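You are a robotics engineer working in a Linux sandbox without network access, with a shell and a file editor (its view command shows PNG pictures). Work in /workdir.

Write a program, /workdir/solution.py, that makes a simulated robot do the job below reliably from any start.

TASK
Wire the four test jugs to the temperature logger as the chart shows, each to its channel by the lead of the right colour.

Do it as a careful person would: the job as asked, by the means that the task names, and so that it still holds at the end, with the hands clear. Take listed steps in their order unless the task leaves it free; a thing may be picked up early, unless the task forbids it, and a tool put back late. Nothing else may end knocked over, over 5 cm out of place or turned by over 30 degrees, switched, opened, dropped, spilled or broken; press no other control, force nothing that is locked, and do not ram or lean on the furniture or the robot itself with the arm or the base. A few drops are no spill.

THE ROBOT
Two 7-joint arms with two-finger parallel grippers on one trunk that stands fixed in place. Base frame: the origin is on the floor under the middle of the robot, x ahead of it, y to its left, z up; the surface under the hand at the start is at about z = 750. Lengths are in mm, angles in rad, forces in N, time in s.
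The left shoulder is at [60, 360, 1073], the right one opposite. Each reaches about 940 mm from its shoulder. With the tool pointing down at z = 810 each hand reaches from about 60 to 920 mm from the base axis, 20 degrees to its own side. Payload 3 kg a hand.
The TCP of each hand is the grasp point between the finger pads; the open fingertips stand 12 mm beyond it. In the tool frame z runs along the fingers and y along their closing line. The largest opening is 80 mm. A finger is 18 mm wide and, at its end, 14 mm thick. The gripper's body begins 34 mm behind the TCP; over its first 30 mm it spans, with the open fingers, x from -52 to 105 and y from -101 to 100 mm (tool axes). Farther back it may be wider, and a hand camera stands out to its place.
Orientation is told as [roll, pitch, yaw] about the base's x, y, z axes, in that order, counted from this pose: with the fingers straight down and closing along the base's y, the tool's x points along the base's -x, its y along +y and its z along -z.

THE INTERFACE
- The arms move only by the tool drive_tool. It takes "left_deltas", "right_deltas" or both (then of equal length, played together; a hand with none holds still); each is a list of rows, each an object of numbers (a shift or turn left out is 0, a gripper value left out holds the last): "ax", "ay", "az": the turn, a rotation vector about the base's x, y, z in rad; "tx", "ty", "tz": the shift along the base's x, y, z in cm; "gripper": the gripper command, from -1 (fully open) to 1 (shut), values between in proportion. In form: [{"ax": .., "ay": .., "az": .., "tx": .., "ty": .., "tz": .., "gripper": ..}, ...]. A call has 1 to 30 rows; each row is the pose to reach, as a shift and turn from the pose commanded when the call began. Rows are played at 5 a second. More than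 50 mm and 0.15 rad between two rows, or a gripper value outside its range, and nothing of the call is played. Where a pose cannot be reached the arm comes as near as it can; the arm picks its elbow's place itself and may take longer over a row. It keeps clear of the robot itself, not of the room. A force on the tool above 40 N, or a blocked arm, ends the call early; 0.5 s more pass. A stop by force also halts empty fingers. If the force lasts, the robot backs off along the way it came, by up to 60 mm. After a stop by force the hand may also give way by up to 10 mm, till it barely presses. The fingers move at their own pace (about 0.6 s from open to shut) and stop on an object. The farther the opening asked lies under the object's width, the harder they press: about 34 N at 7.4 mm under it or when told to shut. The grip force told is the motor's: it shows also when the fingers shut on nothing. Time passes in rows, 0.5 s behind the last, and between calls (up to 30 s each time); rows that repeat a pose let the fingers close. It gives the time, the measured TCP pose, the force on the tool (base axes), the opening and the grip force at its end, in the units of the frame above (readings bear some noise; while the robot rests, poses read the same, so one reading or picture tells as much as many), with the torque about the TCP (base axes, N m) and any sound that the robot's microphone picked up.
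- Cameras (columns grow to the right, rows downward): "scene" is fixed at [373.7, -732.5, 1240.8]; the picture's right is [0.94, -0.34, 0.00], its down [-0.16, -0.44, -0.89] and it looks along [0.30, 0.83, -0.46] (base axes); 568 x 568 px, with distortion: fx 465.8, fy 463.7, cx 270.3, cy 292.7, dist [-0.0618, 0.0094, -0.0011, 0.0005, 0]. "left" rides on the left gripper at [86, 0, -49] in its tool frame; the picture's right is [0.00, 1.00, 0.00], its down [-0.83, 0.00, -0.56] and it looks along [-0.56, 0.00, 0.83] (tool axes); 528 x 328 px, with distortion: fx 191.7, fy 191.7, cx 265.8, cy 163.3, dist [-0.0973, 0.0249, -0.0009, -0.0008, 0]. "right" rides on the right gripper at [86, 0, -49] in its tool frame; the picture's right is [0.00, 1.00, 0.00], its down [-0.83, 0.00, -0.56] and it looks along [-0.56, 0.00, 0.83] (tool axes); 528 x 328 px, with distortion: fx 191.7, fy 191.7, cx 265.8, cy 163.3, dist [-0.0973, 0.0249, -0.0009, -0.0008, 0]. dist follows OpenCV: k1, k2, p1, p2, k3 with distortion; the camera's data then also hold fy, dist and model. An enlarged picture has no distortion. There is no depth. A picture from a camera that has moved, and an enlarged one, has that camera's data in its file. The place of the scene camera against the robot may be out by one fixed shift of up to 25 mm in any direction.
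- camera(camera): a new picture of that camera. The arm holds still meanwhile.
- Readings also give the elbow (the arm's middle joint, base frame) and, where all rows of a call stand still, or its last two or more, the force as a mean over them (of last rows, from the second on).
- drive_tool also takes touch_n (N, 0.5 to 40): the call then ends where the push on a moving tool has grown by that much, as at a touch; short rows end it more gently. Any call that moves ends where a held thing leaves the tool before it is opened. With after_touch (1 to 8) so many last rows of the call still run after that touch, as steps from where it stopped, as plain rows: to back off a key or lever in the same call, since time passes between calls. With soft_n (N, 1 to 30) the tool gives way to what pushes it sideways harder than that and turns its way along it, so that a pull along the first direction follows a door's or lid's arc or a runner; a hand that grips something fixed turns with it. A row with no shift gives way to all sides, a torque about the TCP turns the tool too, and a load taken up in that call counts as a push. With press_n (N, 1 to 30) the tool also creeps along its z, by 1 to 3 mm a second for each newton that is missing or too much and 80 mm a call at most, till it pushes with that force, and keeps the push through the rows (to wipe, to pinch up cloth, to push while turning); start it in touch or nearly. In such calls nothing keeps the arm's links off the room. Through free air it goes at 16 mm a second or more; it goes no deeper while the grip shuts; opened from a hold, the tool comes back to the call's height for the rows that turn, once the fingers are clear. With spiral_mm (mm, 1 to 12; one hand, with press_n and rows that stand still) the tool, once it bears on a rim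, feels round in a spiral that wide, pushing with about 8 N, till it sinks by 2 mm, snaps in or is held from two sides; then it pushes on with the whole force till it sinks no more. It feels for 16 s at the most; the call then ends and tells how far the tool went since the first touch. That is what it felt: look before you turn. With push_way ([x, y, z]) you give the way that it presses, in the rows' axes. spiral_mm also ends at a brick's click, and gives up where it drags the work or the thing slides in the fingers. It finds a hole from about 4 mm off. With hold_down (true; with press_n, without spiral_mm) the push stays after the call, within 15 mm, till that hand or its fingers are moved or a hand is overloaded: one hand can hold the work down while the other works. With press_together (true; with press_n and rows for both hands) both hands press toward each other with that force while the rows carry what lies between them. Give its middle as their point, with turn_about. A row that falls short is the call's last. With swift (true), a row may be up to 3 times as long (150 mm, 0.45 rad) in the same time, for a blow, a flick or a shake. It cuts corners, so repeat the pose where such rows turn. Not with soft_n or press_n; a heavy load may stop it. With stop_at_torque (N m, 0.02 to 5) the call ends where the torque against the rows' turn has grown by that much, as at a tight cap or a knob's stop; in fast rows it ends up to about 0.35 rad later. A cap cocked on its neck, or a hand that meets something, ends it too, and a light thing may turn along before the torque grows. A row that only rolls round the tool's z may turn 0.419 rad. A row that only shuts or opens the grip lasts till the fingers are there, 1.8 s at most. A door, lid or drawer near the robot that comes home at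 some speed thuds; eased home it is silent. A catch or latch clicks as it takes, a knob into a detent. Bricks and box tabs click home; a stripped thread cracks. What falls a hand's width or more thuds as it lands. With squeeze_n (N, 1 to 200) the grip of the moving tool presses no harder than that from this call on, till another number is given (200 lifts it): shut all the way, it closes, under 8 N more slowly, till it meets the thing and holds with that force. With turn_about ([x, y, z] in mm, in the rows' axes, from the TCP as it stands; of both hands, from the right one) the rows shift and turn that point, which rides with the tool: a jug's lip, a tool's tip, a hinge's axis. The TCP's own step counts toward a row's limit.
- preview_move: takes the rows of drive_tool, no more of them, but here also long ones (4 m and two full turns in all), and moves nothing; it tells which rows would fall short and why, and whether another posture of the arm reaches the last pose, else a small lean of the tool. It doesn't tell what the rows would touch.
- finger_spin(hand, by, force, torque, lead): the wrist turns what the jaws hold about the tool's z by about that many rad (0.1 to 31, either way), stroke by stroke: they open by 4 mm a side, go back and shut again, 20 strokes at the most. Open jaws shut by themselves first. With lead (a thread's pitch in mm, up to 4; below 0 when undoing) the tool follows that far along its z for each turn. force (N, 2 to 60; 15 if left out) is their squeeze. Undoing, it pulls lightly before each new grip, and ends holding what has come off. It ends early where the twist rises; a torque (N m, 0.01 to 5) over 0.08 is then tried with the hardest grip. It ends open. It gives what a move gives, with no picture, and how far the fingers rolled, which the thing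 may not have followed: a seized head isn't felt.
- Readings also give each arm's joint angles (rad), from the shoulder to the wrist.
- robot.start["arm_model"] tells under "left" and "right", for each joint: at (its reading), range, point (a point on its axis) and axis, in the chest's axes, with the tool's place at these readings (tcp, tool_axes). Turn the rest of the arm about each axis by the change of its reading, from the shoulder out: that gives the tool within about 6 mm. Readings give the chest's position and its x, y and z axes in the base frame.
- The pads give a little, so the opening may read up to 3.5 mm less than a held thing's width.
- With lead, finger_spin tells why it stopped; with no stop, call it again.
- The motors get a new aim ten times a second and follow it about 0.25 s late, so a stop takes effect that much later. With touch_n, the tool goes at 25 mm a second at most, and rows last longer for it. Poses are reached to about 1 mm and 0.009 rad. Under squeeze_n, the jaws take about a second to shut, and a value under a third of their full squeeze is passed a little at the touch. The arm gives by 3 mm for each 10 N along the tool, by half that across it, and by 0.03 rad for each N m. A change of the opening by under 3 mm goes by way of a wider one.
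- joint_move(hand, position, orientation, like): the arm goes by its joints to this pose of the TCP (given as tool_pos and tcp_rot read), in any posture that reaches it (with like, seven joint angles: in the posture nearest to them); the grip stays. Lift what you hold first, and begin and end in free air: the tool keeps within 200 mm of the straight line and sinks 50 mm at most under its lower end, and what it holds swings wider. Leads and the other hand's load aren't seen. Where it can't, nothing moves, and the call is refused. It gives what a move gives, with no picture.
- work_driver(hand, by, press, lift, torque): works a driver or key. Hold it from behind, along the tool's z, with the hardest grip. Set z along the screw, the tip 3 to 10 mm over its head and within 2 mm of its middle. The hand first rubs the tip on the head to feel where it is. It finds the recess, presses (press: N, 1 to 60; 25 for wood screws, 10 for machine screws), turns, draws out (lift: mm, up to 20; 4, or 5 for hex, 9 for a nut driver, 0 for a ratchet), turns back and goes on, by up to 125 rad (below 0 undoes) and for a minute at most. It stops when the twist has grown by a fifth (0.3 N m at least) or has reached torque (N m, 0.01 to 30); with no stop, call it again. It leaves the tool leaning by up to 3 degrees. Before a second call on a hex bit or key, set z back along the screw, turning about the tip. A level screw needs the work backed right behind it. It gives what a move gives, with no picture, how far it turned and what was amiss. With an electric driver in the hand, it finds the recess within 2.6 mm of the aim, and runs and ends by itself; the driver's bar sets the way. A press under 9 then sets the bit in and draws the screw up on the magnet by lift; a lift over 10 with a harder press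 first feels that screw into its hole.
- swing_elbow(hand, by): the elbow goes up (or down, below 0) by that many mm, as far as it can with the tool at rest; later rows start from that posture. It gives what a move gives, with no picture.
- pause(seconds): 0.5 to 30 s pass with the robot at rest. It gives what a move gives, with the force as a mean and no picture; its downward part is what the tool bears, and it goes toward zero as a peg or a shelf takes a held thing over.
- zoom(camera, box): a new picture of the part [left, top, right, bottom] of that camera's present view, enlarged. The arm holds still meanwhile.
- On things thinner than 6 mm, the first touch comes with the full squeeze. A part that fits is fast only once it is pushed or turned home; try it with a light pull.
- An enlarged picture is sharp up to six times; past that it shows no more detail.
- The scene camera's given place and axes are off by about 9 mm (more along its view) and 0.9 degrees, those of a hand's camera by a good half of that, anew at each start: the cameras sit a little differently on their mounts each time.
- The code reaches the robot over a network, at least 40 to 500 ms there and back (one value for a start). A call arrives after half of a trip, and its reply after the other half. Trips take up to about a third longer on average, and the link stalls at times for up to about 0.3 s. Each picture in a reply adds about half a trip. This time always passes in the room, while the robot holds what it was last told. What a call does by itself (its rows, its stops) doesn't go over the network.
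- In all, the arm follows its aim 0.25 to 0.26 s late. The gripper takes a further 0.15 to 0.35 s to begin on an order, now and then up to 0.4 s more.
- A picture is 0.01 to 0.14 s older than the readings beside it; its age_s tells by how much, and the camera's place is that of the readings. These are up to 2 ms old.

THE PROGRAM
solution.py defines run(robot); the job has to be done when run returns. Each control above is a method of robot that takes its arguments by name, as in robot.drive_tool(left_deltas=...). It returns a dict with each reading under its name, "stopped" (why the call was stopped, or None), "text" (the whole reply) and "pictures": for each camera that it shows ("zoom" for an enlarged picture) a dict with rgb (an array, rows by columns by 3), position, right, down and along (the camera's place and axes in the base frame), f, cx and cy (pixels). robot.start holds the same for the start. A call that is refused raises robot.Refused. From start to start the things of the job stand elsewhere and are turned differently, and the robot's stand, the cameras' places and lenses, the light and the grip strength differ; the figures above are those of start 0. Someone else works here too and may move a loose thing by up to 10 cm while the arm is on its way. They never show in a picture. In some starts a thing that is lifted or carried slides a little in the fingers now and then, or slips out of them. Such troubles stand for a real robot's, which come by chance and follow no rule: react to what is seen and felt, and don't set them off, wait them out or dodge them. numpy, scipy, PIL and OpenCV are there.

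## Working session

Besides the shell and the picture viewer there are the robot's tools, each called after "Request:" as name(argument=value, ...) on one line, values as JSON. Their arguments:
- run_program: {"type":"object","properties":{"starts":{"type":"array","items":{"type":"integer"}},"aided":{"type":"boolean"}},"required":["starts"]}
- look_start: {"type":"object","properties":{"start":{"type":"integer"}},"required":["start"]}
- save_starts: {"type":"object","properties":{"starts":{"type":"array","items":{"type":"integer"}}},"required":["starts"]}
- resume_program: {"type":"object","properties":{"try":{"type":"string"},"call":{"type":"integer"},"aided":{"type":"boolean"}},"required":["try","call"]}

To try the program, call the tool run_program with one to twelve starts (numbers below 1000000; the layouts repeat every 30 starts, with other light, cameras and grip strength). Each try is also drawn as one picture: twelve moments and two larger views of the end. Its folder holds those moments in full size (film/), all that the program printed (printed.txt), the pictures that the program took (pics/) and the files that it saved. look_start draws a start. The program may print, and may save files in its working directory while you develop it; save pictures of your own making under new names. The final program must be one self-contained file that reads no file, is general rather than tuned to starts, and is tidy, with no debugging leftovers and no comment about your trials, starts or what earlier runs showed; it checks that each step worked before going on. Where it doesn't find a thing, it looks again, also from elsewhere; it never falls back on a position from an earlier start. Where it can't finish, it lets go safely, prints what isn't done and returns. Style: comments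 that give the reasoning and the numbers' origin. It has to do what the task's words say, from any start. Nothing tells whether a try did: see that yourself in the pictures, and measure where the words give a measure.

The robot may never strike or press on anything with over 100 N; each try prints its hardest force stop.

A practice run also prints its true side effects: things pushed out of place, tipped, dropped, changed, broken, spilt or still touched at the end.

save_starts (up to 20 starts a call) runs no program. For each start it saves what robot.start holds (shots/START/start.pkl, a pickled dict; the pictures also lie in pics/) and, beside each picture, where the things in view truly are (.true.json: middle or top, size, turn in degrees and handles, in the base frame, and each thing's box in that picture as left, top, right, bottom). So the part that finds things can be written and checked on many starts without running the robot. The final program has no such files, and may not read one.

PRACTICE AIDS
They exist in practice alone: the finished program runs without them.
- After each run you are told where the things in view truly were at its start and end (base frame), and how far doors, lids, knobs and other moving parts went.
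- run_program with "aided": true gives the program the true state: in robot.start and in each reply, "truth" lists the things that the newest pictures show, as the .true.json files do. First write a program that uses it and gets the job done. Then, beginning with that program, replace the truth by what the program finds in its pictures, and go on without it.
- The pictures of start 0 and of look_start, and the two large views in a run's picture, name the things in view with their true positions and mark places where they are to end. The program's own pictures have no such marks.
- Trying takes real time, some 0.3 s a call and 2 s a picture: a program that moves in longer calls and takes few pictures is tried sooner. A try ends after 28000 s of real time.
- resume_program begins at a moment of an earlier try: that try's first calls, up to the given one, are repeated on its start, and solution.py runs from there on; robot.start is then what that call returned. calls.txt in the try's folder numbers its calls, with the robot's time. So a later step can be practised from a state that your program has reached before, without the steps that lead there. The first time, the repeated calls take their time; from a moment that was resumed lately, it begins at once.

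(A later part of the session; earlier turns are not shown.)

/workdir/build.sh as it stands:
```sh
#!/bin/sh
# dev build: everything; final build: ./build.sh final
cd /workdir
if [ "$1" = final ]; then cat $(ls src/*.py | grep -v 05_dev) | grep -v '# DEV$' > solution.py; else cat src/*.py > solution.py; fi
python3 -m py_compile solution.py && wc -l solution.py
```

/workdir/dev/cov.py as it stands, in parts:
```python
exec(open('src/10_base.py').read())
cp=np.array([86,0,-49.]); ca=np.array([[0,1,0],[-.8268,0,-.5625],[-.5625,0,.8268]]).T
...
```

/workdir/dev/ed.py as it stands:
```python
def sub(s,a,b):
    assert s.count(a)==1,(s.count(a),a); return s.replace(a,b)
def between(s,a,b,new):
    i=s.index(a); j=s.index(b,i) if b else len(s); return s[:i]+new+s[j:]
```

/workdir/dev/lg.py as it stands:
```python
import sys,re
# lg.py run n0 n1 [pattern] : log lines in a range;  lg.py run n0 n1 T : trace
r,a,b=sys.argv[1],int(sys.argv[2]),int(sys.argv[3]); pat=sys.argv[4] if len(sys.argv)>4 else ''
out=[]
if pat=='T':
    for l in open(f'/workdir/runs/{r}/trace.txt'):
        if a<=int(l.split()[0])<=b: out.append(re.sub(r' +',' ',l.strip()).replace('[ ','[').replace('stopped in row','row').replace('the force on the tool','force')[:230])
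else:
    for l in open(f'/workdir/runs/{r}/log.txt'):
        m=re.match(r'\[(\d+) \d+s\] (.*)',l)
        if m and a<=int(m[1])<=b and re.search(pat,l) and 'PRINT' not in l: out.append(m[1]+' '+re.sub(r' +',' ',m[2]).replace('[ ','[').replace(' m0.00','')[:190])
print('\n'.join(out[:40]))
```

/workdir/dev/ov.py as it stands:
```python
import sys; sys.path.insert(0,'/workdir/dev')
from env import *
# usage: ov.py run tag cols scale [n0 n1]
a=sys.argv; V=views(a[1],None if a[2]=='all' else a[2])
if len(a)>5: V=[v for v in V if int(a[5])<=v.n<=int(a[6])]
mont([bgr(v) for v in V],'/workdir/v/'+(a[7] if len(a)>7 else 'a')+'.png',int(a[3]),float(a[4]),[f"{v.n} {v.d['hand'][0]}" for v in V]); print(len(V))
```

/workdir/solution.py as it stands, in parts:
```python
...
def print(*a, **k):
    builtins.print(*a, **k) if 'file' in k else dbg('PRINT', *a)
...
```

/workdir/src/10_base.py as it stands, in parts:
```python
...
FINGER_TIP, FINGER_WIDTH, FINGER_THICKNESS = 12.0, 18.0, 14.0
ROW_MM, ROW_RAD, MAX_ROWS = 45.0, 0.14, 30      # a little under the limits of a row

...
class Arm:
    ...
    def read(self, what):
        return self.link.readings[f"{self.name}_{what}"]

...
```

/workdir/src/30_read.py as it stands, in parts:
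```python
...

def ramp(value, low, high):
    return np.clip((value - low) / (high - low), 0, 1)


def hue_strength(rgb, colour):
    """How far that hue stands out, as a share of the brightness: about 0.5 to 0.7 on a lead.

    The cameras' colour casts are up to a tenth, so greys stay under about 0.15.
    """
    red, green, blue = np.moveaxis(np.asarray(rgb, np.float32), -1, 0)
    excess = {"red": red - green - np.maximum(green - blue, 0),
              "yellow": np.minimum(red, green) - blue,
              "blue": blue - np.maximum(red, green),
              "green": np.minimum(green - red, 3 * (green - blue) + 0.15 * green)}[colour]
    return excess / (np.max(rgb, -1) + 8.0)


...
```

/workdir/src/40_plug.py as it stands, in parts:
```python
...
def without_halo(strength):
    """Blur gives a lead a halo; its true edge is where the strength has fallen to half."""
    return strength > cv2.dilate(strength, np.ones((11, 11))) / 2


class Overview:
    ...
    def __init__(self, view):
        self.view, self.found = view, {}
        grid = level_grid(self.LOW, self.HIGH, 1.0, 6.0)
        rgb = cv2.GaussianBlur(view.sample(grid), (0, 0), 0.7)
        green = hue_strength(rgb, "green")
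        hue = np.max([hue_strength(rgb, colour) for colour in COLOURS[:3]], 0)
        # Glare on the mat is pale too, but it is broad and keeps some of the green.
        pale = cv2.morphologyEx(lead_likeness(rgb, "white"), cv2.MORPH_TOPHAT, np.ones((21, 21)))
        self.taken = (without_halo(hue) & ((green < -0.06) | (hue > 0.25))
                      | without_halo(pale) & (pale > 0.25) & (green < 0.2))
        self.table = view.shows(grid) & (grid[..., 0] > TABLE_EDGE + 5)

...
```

View /workdir/v/a.png

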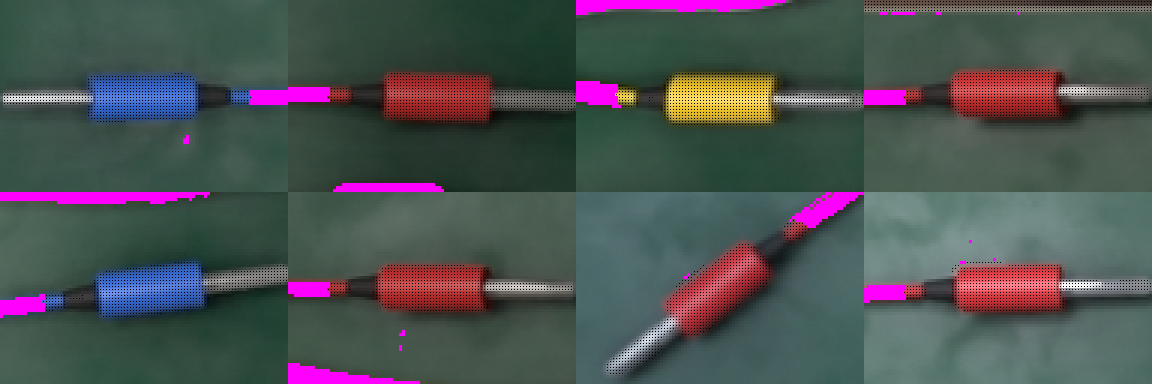

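```bash
cd /workdir && python3 - <<'E'
import sys; sys.path.insert(0,'dev')
from ed import *
s=open('src/40_plug.py').read()
s=sub(s,'''        self.taken = (without_halo(hue) & ((green < -0.06) | (hue > 0.25))
                      | without_halo(pale) & (pale > 0.25) & (green < 0.2))
''','''        leads = (without_halo(hue) & ((green < -0.06) | (hue > 0.25))
                 | without_halo(pale) & (pale > 0.25) & (green < 0.2))
        self.taken = ndimage.binary_opening(leads, np.ones((3, 3)))     # a cable is 4 mm thick
''')
open('src/40_plug.py','w').write(s)
E
./build.sh; OMP_NUM_THREADS=1 OPENBLAS_NUM_THREADS=1 timeout 560 python3 dev/t10.py | grep -A2 -E '^[a-z]' | tr '\n' ' '
```

```text
1513 solution.py
red 86 [[ 7.5   7.5   8.    8.    9.2  13.  ]  [ 1.75  2.    2.5   3.    3.5   4.5 ] -- yellow 86 [[ 8.    8.    8.5   9.    9.61 13.25]  [ 2.5   3.    3.5   3.5   4.    4.5 ] -- blue 86 [[ 7.5   7.5   8.25  8.75  9.25  9.75]  [ 2.    2.5   3.    3.25  4.54 11.25] -- white 86 [[0.   7.06 8.   8.25 8.5  8.5 ]  [2.   2.   2.5  3.   3.23 4.5 ] 
```

Request:
run_program(starts=[32,43,46,47,49,50], aided=true)

```text
start 32: the program ran to its end; ended at 870 s after 551 calls; force stops 0; side effects: none; picture: runs/021_start32/film.png
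truly, at the start (base frame, mm): yellow lead middle [566.0, -69.0, 753.0]; yellow plug middle [568.0, 208.0, 757.0], turned -180.0 degrees; yellow plug middle [563.0, -346.0, 757.0], turned 179.0 degrees; white lead middle [651.0, 18.0, 753.0]; white plug middle [654.0, 295.0, 757.0], turned -175.0 degrees; white plug middle [647.0, -259.0, 757.0], turned 177.0 degrees; red lead middle [536.0, 66.0, 753.0]; red plug middle [552.0, 343.0, 757.0], turned 177.0 degrees; red plug middle [518.0, -210.0, 757.0], turned 176.0 degrees; blue lead middle [604.0, 32.0, 753.0]; blue plug middle [598.0, 309.0, 757.0], turned -178.0 degrees; blue plug middle [607.0, -245.0, 757.0], turned -180.0 degrees
truly, at the end (base frame, mm): yellow lead middle [630.0, 133.0, 862.0]; yellow plug middle [737.0, 300.0, 967.0], turned 90.0 degrees; yellow plug middle [737.0, 25.0, 793.0], turned -90.0 degrees; white lead middle [639.0, 104.0, 828.0]; white plug middle [737.0, 185.0, 967.0], turned -89.0 degrees; white plug middle [737.0, 75.0, 793.0], turned -97.0 degrees; red lead middle [616.0, -91.0, 850.0]; red plug middle [737.0, -75.0, 793.0], turned 93.0 degrees; red plug middle [737.0, -185.0, 967.0], turned -91.0 degrees; blue lead middle [626.0, -169.0, 837.0]; blue plug middle [737.0, -25.0, 793.0], turned 91.0 degrees; blue plug middle [737.0, -300.0, 967.0], turned -90.0 degrees; large steel spring middle [605.0, -570.0, 766.0], turned -90.0 degrees; white pump bellows middle [595.0, -650.0, 770.0], turned -90.0 degrees; marker pen middle [975.0, -440.0, 759.0], turned -70.0 degrees

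start 43: the program ran to its end; ended at 698 s after 484 calls; force stops 0; side effects: none; picture: runs/021_start43/film.png
truly, at the start (base frame, mm): yellow lead middle [524.0, -47.0, 754.0]; yellow plug middle [485.0, 227.0, 757.0], turned -172.0 degrees; yellow plug middle [559.0, -322.0, 757.0], turned -173.0 degrees; white lead middle [537.0, -51.0, 753.0]; white plug middle [582.0, 223.0, 757.0], turned 168.0 degrees; white plug middle [490.0, -324.0, 757.0], turned 169.0 degrees; red lead middle [425.0, 18.0, 753.0]; red plug middle [419.0, 295.0, 757.0], turned -178.0 degrees; red plug middle [430.0, -259.0, 757.0], turned -180.0 degrees; blue lead middle [575.0, 123.0, 753.0]; blue plug middle [559.0, 400.0, 757.0], turned -176.0 degrees; blue plug middle [589.0, -154.0, 757.0], turned -178.0 degrees
truly, at the end (base frame, mm): yellow lead middle [522.0, 227.0, 839.0]; yellow plug middle [637.0, 350.0, 967.0], turned 91.0 degrees; yellow plug middle [637.0, 75.0, 793.0], turned -91.0 degrees; white lead middle [520.0, 181.0, 829.0]; white plug middle [637.0, 235.0, 967.0], turned 90.0 degrees; white plug middle [637.0, 125.0, 793.0], turned 92.0 degrees; red lead middle [510.0, -106.0, 831.0]; red plug middle [637.0, -25.0, 793.0], turned -94.0 degrees; red plug middle [637.0, -135.0, 967.0], turned -92.0 degrees; blue lead middle [556.0, -102.0, 836.0]; blue plug middle [637.0, 25.0, 793.0], turned -91.0 degrees; blue plug middle [637.0, -250.0, 967.0], turned 90.0 degrees; large steel spring middle [505.0, -520.0, 766.0], turned -90.0 degrees; white pump bellows middle [495.0, -600.0, 770.0], turned -90.0 degrees; marker pen middle [875.0, -390.0, 759.0], turned -70.0 degrees

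start 46: the program ran to its end; ended at 910 s after 495 calls; force stops 0; side effects: none; picture: runs/021_start46/film.png
truly, at the start (base frame, mm): yellow lead middle [529.0, -108.0, 753.0]; yellow plug middle [525.0, 169.0, 757.0], turned -179.0 degrees; yellow plug middle [531.0, -385.0, 757.0], turned 180.0 degrees; white lead middle [624.0, -86.0, 753.0]; white plug middle [612.0, 191.0, 757.0], turned -171.0 degrees; white plug middle [636.0, -362.0, 757.0], turned -180.0 degrees; red lead middle [477.0, -162.0, 753.0]; red plug middle [475.0, 115.0, 757.0], turned -179.0 degrees; red plug middle [477.0, -439.0, 757.0], turned 179.0 degrees; blue lead middle [574.0, 29.0, 753.0]; blue plug middle [562.0, 306.0, 757.0], turned -177.0 degrees; blue plug middle [583.0, -248.0, 757.0], turned -179.0 degrees
truly, at the end (base frame, mm): yellow lead middle [566.0, 111.0, 846.0]; yellow plug middle [687.0, 250.0, 967.0], turned 91.0 degrees; yellow plug middle [686.0, -25.0, 793.0], turned 102.0 degrees; white lead middle [587.0, 73.0, 833.0]; white plug middle [687.0, 135.0, 967.0], turned -95.0 degrees; white plug middle [687.0, 25.0, 793.0], turned 92.0 degrees; red lead middle [566.0, -211.0, 828.0]; red plug middle [687.0, -125.0, 793.0], turned 93.0 degrees; red plug middle [687.0, -235.0, 967.0], turned -92.0 degrees; blue lead middle [570.0, -219.0, 843.0]; blue plug middle [687.0, -75.0, 793.0], turned 91.0 degrees; blue plug middle [687.0, -350.0, 967.0], turned -91.0 degrees; large steel spring middle [555.0, -620.0, 766.0], turned -90.0 degrees; white pump bellows middle [545.0, -700.0, 770.0], turned -90.0 degrees; marker pen middle [925.0, -490.0, 759.0], turned -70.0 degrees

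start 47: the program ran to its end; ended at 739 s after 483 calls; force stops 0; side effects: none; picture: runs/021_start47/film.png
truly, at the start (base frame, mm): yellow lead middle [572.0, 13.0, 753.0]; yellow plug middle [574.0, 290.0, 757.0], turned 174.0 degrees; yellow plug middle [559.0, -263.0, 757.0], turned 178.0 degrees; white lead middle [653.0, 15.0, 753.0]; white plug middle [650.0, 292.0, 757.0], turned -7.0 degrees; white plug middle [656.0, -262.0, 757.0], turned 9.0 degrees; red lead middle [576.0, 102.0, 754.0]; red plug middle [593.0, 357.0, 757.0], turned 23.0 degrees; red plug middle [538.0, -163.0, 757.0], turned 176.0 degrees; blue lead middle [638.0, -138.0, 753.0]; blue plug middle [630.0, 139.0, 757.0], turned -178.0 degrees; blue plug middle [644.0, -415.0, 757.0], turned -179.0 degrees
truly, at the end (base frame, mm): yellow lead middle [622.0, 177.0, 840.0]; yellow plug middle [737.0, 300.0, 967.0], turned 92.0 degrees; yellow plug middle [737.0, 25.0, 793.0], turned 99.0 degrees; white lead middle [616.0, 153.0, 828.0]; white plug middle [737.0, 185.0, 967.0], turned 90.0 degrees; white plug middle [737.0, 75.0, 793.0], turned 91.0 degrees; red lead middle [637.0, -144.0, 830.0]; red plug middle [737.0, -75.0, 793.0], turned -91.0 degrees; red plug middle [737.0, -185.0, 967.0], turned -90.0 degrees; blue lead middle [625.0, -168.0, 835.0]; blue plug middle [737.0, -25.0, 793.0], turned -91.0 degrees; blue plug middle [737.0, -300.0, 967.0], turned -94.0 degrees; large steel spring middle [605.0, -570.0, 766.0], turned -90.0 degrees; white pump bellows middle [595.0, -650.0, 770.0], turned -90.0 degrees; marker pen middle [975.0, -440.0, 759.0], turned -70.0 degrees

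start 49: the program ran to its end; ended at 977 s after 585 calls; force stops 0; side effects: none; picture: runs/021_start49/film.png
truly, at the start (base frame, mm): yellow lead middle [476.0, -54.0, 753.0]; yellow plug middle [473.0, 223.0, 757.0], turned -179.0 degrees; yellow plug middle [477.0, -331.0, 757.0], turned 180.0 degrees; white lead middle [591.0, -64.0, 753.0]; white plug middle [593.0, 213.0, 757.0], turned -174.0 degrees; white plug middle [588.0, -341.0, 757.0], turned 178.0 degrees; red lead middle [429.0, 3.0, 753.0]; red plug middle [426.0, 280.0, 757.0], turned -179.0 degrees; red plug middle [431.0, -274.0, 757.0], turned 180.0 degrees; blue lead middle [499.0, 52.0, 753.0]; blue plug middle [508.0, 329.0, 757.0], turned 179.0 degrees; blue plug middle [488.0, -225.0, 757.0], turned 177.0 degrees
truly, at the end (base frame, mm): yellow lead middle [537.0, 139.0, 845.0]; yellow plug middle [637.0, 300.0, 967.0], turned 91.0 degrees; yellow plug middle [637.0, 25.0, 793.0], turned -92.0 degrees; white lead middle [553.0, 96.0, 832.0]; white plug middle [637.0, 185.0, 967.0], turned -91.0 degrees; white plug middle [637.0, 75.0, 793.0], turned 92.0 degrees; red lead middle [495.0, -144.0, 859.0]; red plug middle [637.0, -75.0, 793.0], turned 91.0 degrees; red plug middle [637.0, -185.0, 967.0], turned -92.0 degrees; blue lead middle [541.0, -133.0, 848.0]; blue plug middle [637.0, -25.0, 793.0], turned 92.0 degrees; blue plug middle [637.0, -300.0, 967.0], turned -96.0 degrees; large steel spring middle [505.0, -570.0, 766.0], turned -90.0 degrees; white pump bellows middle [495.0, -650.0, 770.0], turned -90.0 degrees; marker pen middle [875.0, -440.0, 759.0], turned -70.0 degrees

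start 50: the program ran to its end; ended at 732 s after 490 calls; force stops 0; side effects: none; picture: runs/021_start50/film.png
truly, at the start (base frame, mm): yellow lead middle [485.0, -171.0, 753.0]; yellow plug middle [457.0, 105.0, 757.0], turned -174.0 degrees; yellow plug middle [511.0, -446.0, 757.0], turned -175.0 degrees; white lead middle [577.0, 13.0, 753.0]; white plug middle [581.0, 289.0, 757.0], turned -175.0 degrees; white plug middle [572.0, -264.0, 757.0], turned 177.0 degrees; red lead middle [406.0, -109.0, 753.0]; red plug middle [400.0, 168.0, 757.0], turned -178.0 degrees; red plug middle [409.0, -385.0, 757.0], turned -180.0 degrees; blue lead middle [529.0, 18.0, 753.0]; blue plug middle [541.0, 294.0, 757.0], turned 178.0 degrees; blue plug middle [516.0, -259.0, 757.0], turned 177.0 degrees
truly, at the end (base frame, mm): yellow lead middle [538.0, 91.0, 842.0]; yellow plug middle [637.0, 250.0, 967.0], turned 94.0 degrees; yellow plug middle [637.0, -25.0, 793.0], turned 160.0 degrees; white lead middle [540.0, 49.0, 835.0]; white plug middle [637.0, 135.0, 967.0], turned -90.0 degrees; white plug middle [637.0, 25.0, 793.0], turned 92.0 degrees; red lead middle [496.0, -195.0, 857.0]; red plug middle [637.0, -125.0, 793.0], turned 100.0 degrees; red plug middle [637.0, -235.0, 967.0], turned -92.0 degrees; blue lead middle [541.0, -183.0, 847.0]; blue plug middle [637.0, -75.0, 793.0], turned 100.0 degrees; blue plug middle [637.0, -350.0, 967.0], turned -103.0 degrees; large steel spring middle [505.0, -620.0, 766.0], turned -90.0 degrees; white pump bellows middle [495.0, -700.0, 770.0], turned -90.0 degrees; marker pen middle [875.0, -490.0, 759.0], turned -70.0 degrees
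```

```bash
cd /workdir && python3 dev/sum.py 021; grep survey runs/021_start32/log.txt | cut -c1-150; grep -E 'inspect|push 40' runs/021_start46/log.txt | cut -c1-110; ./build.sh final; grep -nE 'dbg|DEV|sys\.|truth|open\(' solution.py; awk 'length>100{print FILENAME": "FNR}' solution.py; python3 -m pyflakes solution.py 2>&1 | head; python3 - <<'E'
import ast,re
s=open('/workdir/solution.py').read(); t=ast.parse(s); names=set()
for n in ast.walk(t):
    if isinstance(n,(ast.FunctionDef,ast.ClassDef)): names.add(n.name)
    elif isinstance(n,ast.Name) and isinstance(n.ctx,ast.Store): names.add(n.id)
    elif isinstance(n,ast.Attribute) and isinstance(n.ctx,ast.Store): names.add(n.attr)
    elif isinstance(n,ast.alias): names.add(n.asname or n.name)
print('used once:',[n for n in names if len(re.findall(r'\b'+n+r'\b',s))<2])
print('blank runs',[s[:m.start()].count('\n') for m in re.finditer(r'\n{4,}',s)], [s[:m.start()].count('\n') for m in re.finditer(r'[^\n]\n\n?(# ---|class |def )',s) if '-----' not in s[m.start()-90:m.start()]])
E
```

```text
32:  Ale Al Crs Cr Drs Dr 1re 1rs+ 3le 3ls+ 2re 2rs+ 4ls+ Ble Bl Als Al Bl Al Bls+ Crs Cr Drs Dr Cr Dr Crs+ Drs+ Als-@-[!469 the plug did not snap in] Als+ | el 392 
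43:  Als Al Ble Bl Crs Cr 3le 3ls+ 1rpn 1rs+ 2re 2rs+ 4ln 4ls+ Bl Al Bl Al Bls@+ Cr Dre Dr Cr Dr Crs+ Als+ Drs+ | el 377 
46:  Als Al Dre Dr 1re 1rs@+ 3le 3ls+ 2rn 2rs+ 4le 4ls+ Ble Bln Bl Als Al Bl Al Bls@+ Cr Drs Dr Cr Dr Crs+ Als+ Drs+ | el 410 
47:  Cre Cr 1rp3e 1rs+ 3le 3ls+ 4le 4ls+ 2re 2rs+ Cr Dre Dr Crn Cr Dr Crs+ Ble Bln Bl Als Al Bl Al Bls+ Drs+ Als+ | el 382 
49:  Aln Al Crs Cr Drn Dr 1re 1rs+ 3ls 3ls+ 2rs+ 4le 4ls+ Cr Drs Drs Dr Cr Dr Crs+ Ble Bl Als Al Bl Al Bls+ Als+ Drs+ | el 404 
50:  Als Al Crs Cr Drs Dr 1re 1rs+ 3le 3ls+ 2rs+ 4le 4ls+ Cr Drs Dr Cr Dr Crs+ Ble Bl Als Al Bl Al Bls+ Als+ Drs+ | el 409 
[43 50s] survey [12 12 12 12  1  4  3  4] 0.17 10.58 [[5.8, -6.9, 16.6, -0.2, -0.2, 0.2], [4.9, 0.9, -4.2, 0.7, -0.3, -0.2]]
[85 104s] survey [25 25 25 25  4  8  7  8] 0.23 0.24 [[5.8, -6.8, 17.0, -0.2, -0.2, 0.2], [5.2, 1.1, -4.3, 0.7, -0.3, -0.2]]
[140 274s] push 40.0 reached 30.7 [0.7, 0.9, -2.9] True True
[182 364s] push 40.0 reached 32.4 [-21.1, 5.5, 2.7] False True
[226 449s] push 40.0 reached 36.6 [-13.3, -3.3, 3.0] False True
[265 534s] push 40.0 reached 31.9 [-1.2, 0.0, -0.9] True True
[348 728s] push 40.0 reached 30.7 [-0.5, -0.5, 1.9] True True
[390 810s] push 40.0 reached 35.3 [-21.0, 0.6, 4.1] False True
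[410 849s] push 40.0 reached 33.8 [-20.0, -1.9, 0.3] False True
[430 889s] push 40.0 reached 35.0 [-19.1, -0.8, 0.4] False True
[439 901s] inspect jug A [np.float64(0.3), 0] 0.68 < [-17.4 299.7 216.1] 0 0.0 m0.00>
[439 901s] inspect jug B [np.float64(-1.1), 0] 0.64 < [-17.  184.7 215.8] 0 1.6 m0.00>
[442 906s] inspect channel 2 [np.float64(0.3), 0] 0.7 < [-17.5  24.7  42.1] 0 0.0 m0.00>
[442 906s] inspect channel 1 [np.float64(0.8), 0] 0.67 < [-16.7  74.7  42.1] 0 0.0 m0.00>
[442 906s] inspect channel 4 [np.float64(0.9), 0] 0.75 < [-16.2 -75.3  42.1] 0 0.0 m0.00>
[442 906s] inspect channel 3 [np.float64(1.0), 0] 0.7 < [-16.4 -25.3  42.1] 0 0.0 m0.00>
[445 910s] inspect jug C [np.float64(0.5), 0] 0.63 < [ -15.9 -185.3  215.8] 0 1.6 m0.00>
[445 910s] inspect jug D [np.float64(0.4), 0] 0.65 < [ -15.5 -300.3  215.8] 0 1.6 m0.00>
1447 solution.py
python3.13: No module named pyflakes
used once: ['run', 'ramp', 'MAX_ROWS']
blank runs [] [759, 1079]
```

View /workdir/runs/021_start46/film.png

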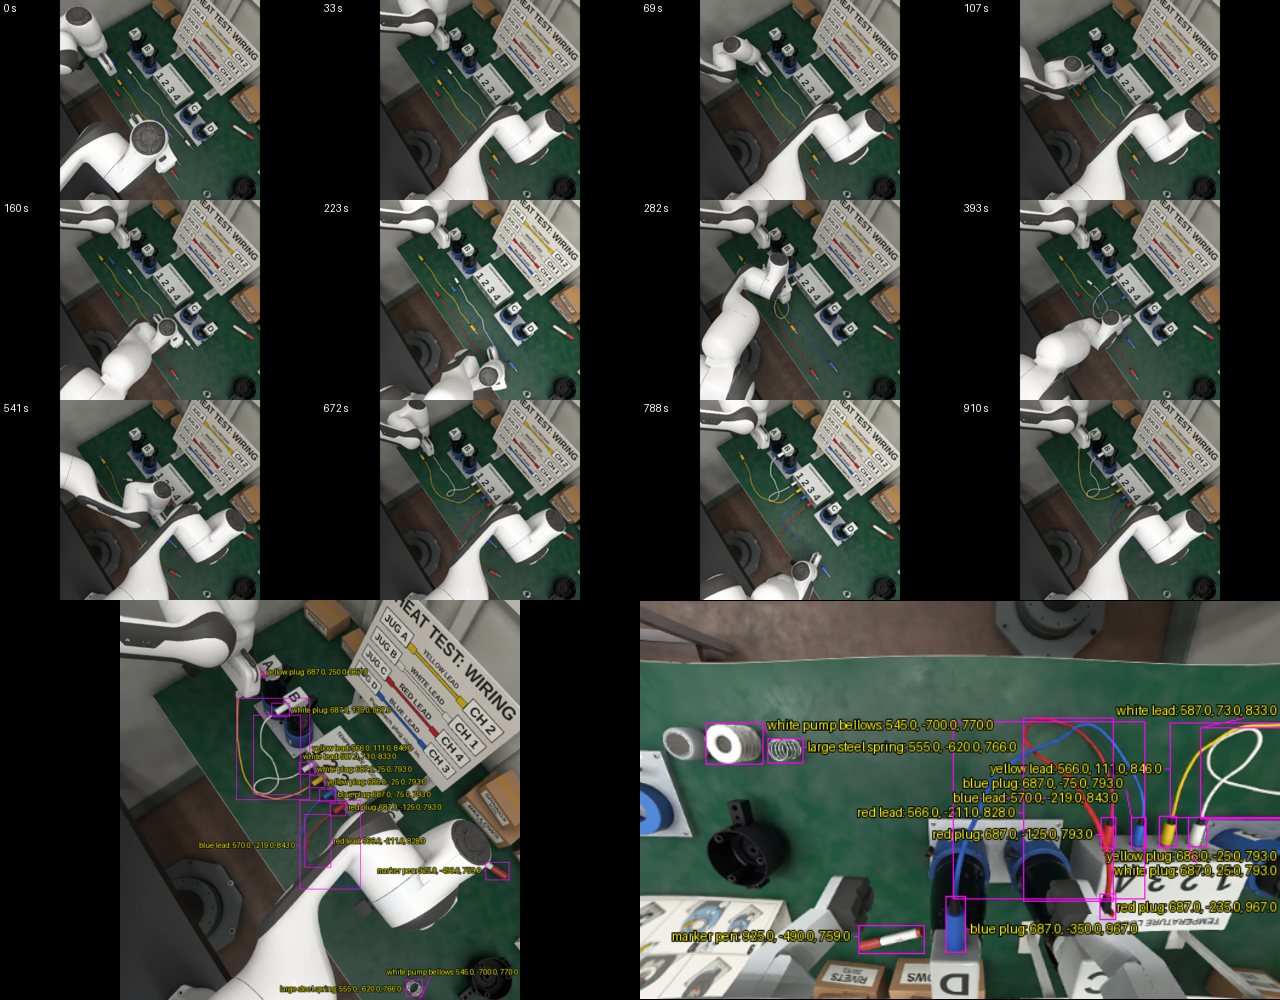

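```bash
cd /workdir && python3 dev/lg.py 021_start32 435 470 '.' | cut -c1-190; python3 dev/lg.py 021_start32 446 463 T | cut -c1-70; python3 dev/ov.py 021_start32 plug_in 2 1.0 435 470
```

```text
435 push 40.0 reached 31.5 [-5.7, -0.1, 2.1] True True
440 find jug A left None [<yellow [-190.1 384.2 8.2] 87 0.2 m0.64>] true [< [-190.4 385.8 6.8] 89 0.0>]
443 close <yellow [-190.5 383.8 8. ] 88 0.4 m0.76> true < [-190.4 385.8 6.8] 89 0.0>
445 touch at [0.22 -0.32 0.83] False
446 width 13.5
450 in hand <yellow [-60.4 299. 201.9] -2 -19.2 m0.59> guess <yellow [-63.2 300. 208.2] -0 -0.3> true < [-60.9 300.2 206.8] 0 0.0>
450 socket seen [0. 0.03 -0.05] offset [-13.69 0.68 9.38]
453 push 12 reached 11.0 [-4.0, 0.1, 3.7] False False
454 push 40.0 reached 35.0 [-19.1, 1.2, 0.4] False False
456 in hand <yellow [-57.4 300. 209.3] -2 9.0 m0.50> guess <yellow [-54.1 299.4 202.8] -1 -18.6> true < [-56.9 300.2 212.7] 0 27.3>
456 socket seen None offset [-5.59 0.1 7.64]
460 push 12 reached 0.3 [-1.6, 0.2, 0.3] True False
461 SPIRAL [14.04 -0.66 9.74 0. 0.03 0. ]
462 push 40.0 reached 26.4 [-5.7, 0.7, 1.7] True False
469 TROUBLE jug A the plug did not snap in
446 776.0 l [-190.5 376.5 15.8] [88. -15. 0.] F [-0.4, 0.0, -0.6] w 13
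447 777.1 l [-191.8 365.5 53.3] [88. -15. 0.] F [0.0, 0.1, -0.4] w 13.
448 780.1 l [-138.4 332.3 125.3] [-0. -15. 0.] F [-0.8, -0.7, -0.2] w 
449 782.0 l [-70.2 300. 215.2] [-0. -15. 0.] F [-0.2, -0.1, -1.0] w 13
451 783.8 l [-67.5 301.2 226.2] [2. -34. -1.] F [0.8, 0.0, -1.3] w 13.
452 784.7 l [-66.4 300.6 226.1] [2. -34. -1.] F [-0.2, -0.3, -1.1] w 1
453 787.2 l [-49.8 300.5 228.9] [2. -34. -1.] F [-4.0, 0.1, 3.7] w 13.
454 790.9 l [-25.8 300.1 221.8] [2. -33. -1.] F [-19.1, 1.2, 0.4] w 13
455 793.6 l [-64.1 300.4 216. ] [0. -15. -0.] F [0.3, -0.2, 0.3] w 13.
457 795.2 l [-60. 299.6 224.9] [1. -6. 0.] F [0.2, -1.0, -0.5] w 13.6 
458 796.1 l [-58.2 300.5 224.1] [2. -6. 0.] F [0.0, -0.7, -1.1] w 13.6
459 796.9 l [-59. 300. 223.7] [2. -6. 0.] F [-0.5, 0.7, 0.0] w 13.6 [-
460 798.9 l [-52.4 299.1 224.8] [2. -6. 0.] F [-1.6, 0.2, 0.3] w 13.6 
461 805.9 l [-26.7 299.3 233.9] [2. -8. 1.] F [-0.9, 0.1, 0.3] w 13.6 
462 807.6 l [-26.3 298.8 234.1] [2. -7. 1.] F [-5.7, 0.7, 1.7] w 13.6 
463 810.1 l [-68.9 300.1 215.2] [-0. -15. -0.] F [0.5, -0.4, 0.0] w 13
```

View /workdir/v/a.png

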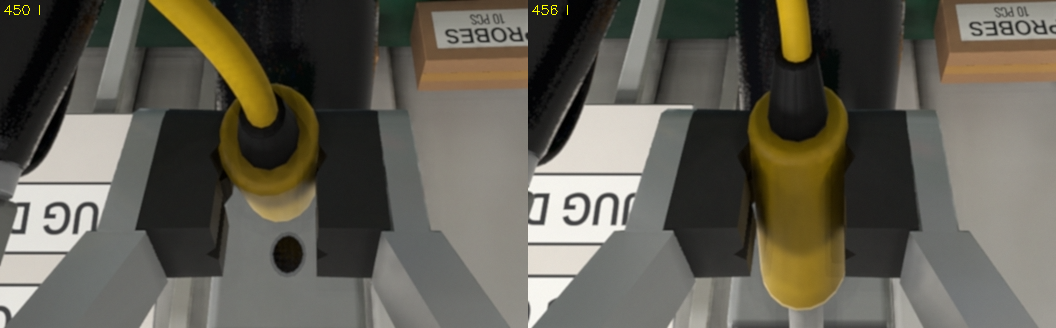

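```bash
cd /workdir && python3 - <<'E'
import re,glob,numpy as np
np.set_printoptions(suppress=True,precision=1,linewidth=150)
R=[]
pat=r'<(\w*) \[(.*?)\] (\S+) (\S+) m(\S+)>'
for r in sorted(glob.glob('runs/01[5-9]_*')+glob.glob('runs/02*')):
    L=open(r+'/log.txt').read().split('\n')
    for i,l in enumerate(L):
        if 'in hand' in l:
            m=re.findall(pat,l)
            if len(m)<3: continue
            v=[list(map(float,x[1].split()))+[float(x[2]),float(x[3]),float(x[4])] for x in m]
            sp=any('SPIRAL' in k for k in L[i+1:i+4])
            R.append((r[5:],l.split()[0][1:],m[0][0],v,sp))
V=np.array([r[3] for r in R]); sp=np.array([r[4] for r in R])
tip=V[:,:,2]+47*np.sin(np.radians(V[:,:,4])); ty=V[:,:,1]+47*np.sin(np.radians(V[:,:,3]))
print(len(R),sp.sum())
q=[0,2,10,50,90,98,100]
print('fit-true pitch',np.percentile(V[:,0,4]-V[:,2,4],q)); print('true-guess pitch',np.percentile(V[:,2,4]-V[:,1,4],q))
print('tip z err fit',np.percentile(tip[:,0]-tip[:,2],q),'guess',np.percentile(tip[:,1]-tip[:,2],q))
for k in np.where(sp|(abs(V[:,0,4]-V[:,2,4])>8))[0]: print(*R[k][:3],'@' if sp[k] else ' ','pitch',V[k,0,4],V[k,2,4],'tipz',round(tip[k,0]-tip[k,2],1),'tipy',round(ty[k,0]-ty[k,2],1),'m',V[k,0,5])
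E
```

```text
383 43
fit-true pitch [-68.8 -29.2  -9.2   0.2   1.5   2.5   8. ]
true-guess pitch [-6.9 -1.9 -0.2  0.1 10.  33.2 68.5]
tip z err fit [-34.6 -19.7  -5.8   0.9   2.    2.8   7.2] guess [-46.4 -19.7  -5.7   1.1   2.7   3.9   6.7]
015_start11 203 yellow @ pitch -0.2 0.0 tipz 0.6 tipy 0.6 m 0.67
015_start11 385 yellow @ pitch -0.8 0.0 tipz 0.6 tipy 0.2 m 0.68
015_start13 175 blue   pitch -0.4 68.4 tipz -34.6 tipy -14.9 m 0.67
015_start13 199 white @ pitch 0.7 0.0 tipz 2.7 tipy 0.0 m 0.64
015_start13 241 yellow @ pitch 1.4 0.0 tipz 3.3 tipy -0.3 m 0.71
015_start13 414 blue @ pitch 0.6 0.0 tipz 3.0 tipy -0.3 m 0.62
015_start8 112 white   pitch 1.6 10.4 tipz -5.1 tipy 35.2 m 0.61
015_start8 150 blue   pitch 2.2 10.3 tipz -6.0 tipy 25.8 m 0.62
015_start9 188 yellow @ pitch 1.7 1.6 tipz -0.2 tipy 1.5 m 0.67
016_start16 115 white   pitch -1.5 11.1 tipz -8.0 tipy 34.6 m 0.64
016_start16 136 blue   pitch 0.9 13.7 tipz -8.4 tipy 29.7 m 0.68
016_start16 205 red @ pitch -1.0 -3.2 tipz 2.1 tipy 0.3 m 0.69
016_start17 107 white   pitch 1.8 30.4 tipz -17.4 tipy 22.4 m 0.62
016_start17 286 yellow @ pitch 0.2 0.0 tipz 1.5 tipy -0.5 m 0.69
016_start18 121 white @ pitch 1.5 23.9 tipz -14.1 tipy 26.6 m 0.67
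016_start18 193 blue @ pitch 1.0 1.6 tipz 0.4 tipy -0.3 m 0.67
016_start18 239 red @ pitch 0.9 -1.6 tipz 1.8 tipy 0.6 m 0.65
016_start19 143 white   pitch 5.8 25.7 tipz -11.9 tipy 32.9 m 0.64
016_start20 184 blue   pitch -0.8 14.1 tipz -8.7 tipy 31.1 m 0.62
016_start21 90 yellow   pitch -1.9 11.5 tipz -7.5 tipy 36.7 m 0.65
016_start21 131 white @ pitch 1.3 12.4 tipz -7.2 tipy -27.8 m 0.59
016_start23 109 white   pitch 1.6 14.1 tipz -6.5 tipy -23.4 m 0.73
016_start23 134 blue   pitch 0.9 10.2 tipz -5.7 tipy 20.8 m 0.67
016_start24 124 white @ pitch 1.3 10.9 tipz -5.7 tipy 37.2 m 0.69
016_start24 189 yellow @ pitch 0.3 1.6 tipz 0.9 tipy -0.2 m 0.68
016_start26 112 white @ pitch 2.0 1.6 tipz 0.1 tipy 0.6 m 0.57
016_start27 232 yellow @ pitch 1.6 0.0 tipz 2.8 tipy -0.6 m 0.72
016_start28 102 white   pitch 2.0 32.4 tipz -19.3 tipy 16.7 m 0.59
017_start23 129 white   pitch 1.3 27.3 tipz -15.4 tipy 11.9 m 0.7
017_start23 441 white   pitch 0.9 20.7 tipz -12.5 tipy 4.5 m 0.6
017_start24 118 white   pitch 0.7 22.9 tipz -13.9 tipy 19.1 m 0.66
017_start24 141 blue   pitch 1.5 11.4 tipz -6.5 tipy 21.6 m 0.7
017_start28 129 white   pitch 1.2 9.6 tipz -4.6 tipy -21.8 m 0.57
017_start28 233 yellow @ pitch 2.3 1.6 tipz 1.5 tipy -0.1 m 0.71
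017_start28 472 white @ pitch 7.5 6.3 tipz 2.3 tipy 0.9 m 0.58
018_start18 172 white   pitch 1.6 24.6 tipz -13.4 tipy 30.1 m 0.66
018_start18 259 yellow @ pitch 1.0 0.0 tipz 2.1 tipy -0.5 m 0.68
018_start18 503 white @ pitch -8.1 3.2 tipz -12.9 tipy 0.8 m 0.6
018_start18 508 white @ pitch -8.3 1.6 tipz -11.5 tipy -1.6 m 0.6
018_start18 635 yellow @ pitch 1.1 0.0 tipz 0.9 tipy -0.9 m 0.62
018_start5 136 white @ pitch 1.5 8.2 tipz -4.0 tipy -17.2 m 0.59
018_start5 259 yellow @ pitch -0.8 0.0 tipz -0.1 tipy -1.0 m 0.68
019_start31 140 white   pitch 1.1 12.4 tipz -6.2 tipy 33.2 m 0.59
019_start31 164 blue   pitch 0.5 9.9 tipz -6.4 tipy 20.1 m 0.67
019_start33 135 yellow   pitch -1.2 44.3 tipz -25.7 tipy 38.1 m 0.65
019_start33 172 white @ pitch 0.8 17.1 tipz -9.9 tipy -20.2 m 0.65
019_start33 482 white   pitch 0.3 47.6 tipz -27.5 tipy 30.6 m 0.66
019_start34 156 white @ pitch 1.1 2.0 tipz 0.4 tipy -14.7 m 0.58
019_start36 186 blue   pitch 1.1 25.3 tipz -15.2 tipy -32.0 m 0.62
019_start36 492 red @ pitch -2.0 56.4 tipz -32.2 tipy 40.7 m 0.67
019_start37 191 yellow @ pitch 0.7 0.0 tipz 1.8 tipy -0.1 m 0.72
019_start37 253 blue @ pitch 0.9 1.6 tipz 0.1 tipy 25.3 m 0.66
019_start40 152 blue @ pitch -3.0 -3.2 tipz 1.1 tipy -1.6 m 0.65
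019_start52 127 white   pitch 0.8 34.5 tipz -20.3 tipy 24.2 m 0.69
019_start52 396 blue @ pitch 0.5 0.0 tipz 1.5 tipy -0.1 m 0.64
019_start55 119 white   pitch 0.9 27.0 tipz -15.9 tipy 38.6 m 0.64
019_start55 157 blue   pitch 2.2 13.3 tipz -6.6 tipy 23.6 m 0.67
020_start33 136 yellow @ pitch -0.3 12.4 tipz -6.6 tipy -27.5 m 0.68
020_start33 181 white @ pitch 1.6 14.2 tipz -7.7 tipy -32.6 m 0.62
020_start36 140 blue   pitch 1.6 11.0 tipz -6.5 tipy -37.5 m 0.63
020_start36 227 yellow @ pitch 1.3 0.0 tipz 2.0 tipy -0.8 m 0.68
020_start38 136 white   pitch 1.7 20.6 tipz -12.1 tipy 27.7 m 0.62
020_start38 227 yellow @ pitch 0.1 0.0 tipz 0.3 tipy 0.3 m 0.7
020_start39 126 white @ pitch 1.2 5.2 tipz -1.7 tipy -19.2 m 0.64
020_start43 165 blue @ pitch 0.8 29.4 tipz -17.0 tipy -35.6 m 0.69
020_start43 587 yellow @ pitch -0.9 -1.6 tipz 2.3 tipy -1.0 m 0.66
020_start45 242 blue   pitch 0.2 8.8 tipz -5.8 tipy 28.0 m 0.64
020_start45 393 red @ pitch -0.6 0.0 tipz 1.4 tipy 0.9 m 0.66
021_start32 450 yellow   pitch -19.2 0.0 tipz -20.4 tipy -2.8 m 0.59
021_start32 456 yellow @ pitch 9.0 27.3 tipz -17.6 tipy -1.8 m 0.5
021_start43 162 blue   pitch -0.3 42.5 tipz -23.8 tipy -27.9 m 0.65
021_start43 330 white @ pitch 1.4 0.0 tipz 2.0 tipy -0.1 m 0.57
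021_start46 135 white @ pitch 1.4 0.0 tipz 2.6 tipy 0.4 m 0.62
021_start46 342 white @ pitch 0.8 0.0 tipz 1.0 tipy 1.0 m 0.63
021_start49 211 white   pitch 1.7 54.8 tipz -30.0 tipy 16.3 m 0.58
```

```bash
cd /workdir && python3 - <<'E'
import sys; sys.path.insert(0,'dev')
from ed import *
s=open('src/30_read.py').read(); s=between(s,'def ramp(','def hue_strength',''); open('src/30_read.py','w').write(s)
s=open('src/10_base.py').read()
s=sub(s,'ROW_MM, ROW_RAD, MAX_ROWS = 45.0, 0.14, 30 ','ROW_MM, ROW_RAD = 45.0, 0.14 '); open('src/10_base.py','w').write(s)
for f in ('src/40_plug.py','src/50_grasp.py'):
    s=open(f).read(); open(f,'w').write(s.rstrip('\n')+'\n\n')
E
./build.sh final; grep -nE 'dbg|DEV|sys\.|truth|open\(' solution.py; awk 'length>100{print FNR}' solution.py; grep -niE '\b(trial|starts?|earlier|practice)\b' solution.py | grep -E '#|"""'; python3 -c "import solution"; tail -22 solution.py; md5sum solution.py
```

```text
1445 solution.py
        for _ in range(3):
            self.fill_all(*order)
            self.inspect()
            if all(socket.filled for socket in self.sockets):
                break


def run(robot):
    link = Link(robot)
    arms = [Arm(link, hand) for hand in HANDS]
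    try:
        job = Job(arms, read_wiring(arms, survey(link, arms)))
    except Trouble as trouble:
        print(f"Not done: no lead is plugged in, because {trouble}.")
        return
    try:
        job.do()
    except Trouble as trouble:
        print(f"Cannot go on: {trouble}.")
    for socket in job.sockets:
        state = "is in" if socket.filled else "is NOT in"
        print(f"The {socket.colour} lead {state} {socket.name}.")
c5ba02ac700ae9dcd1769a64c1e05047  solution.py
```

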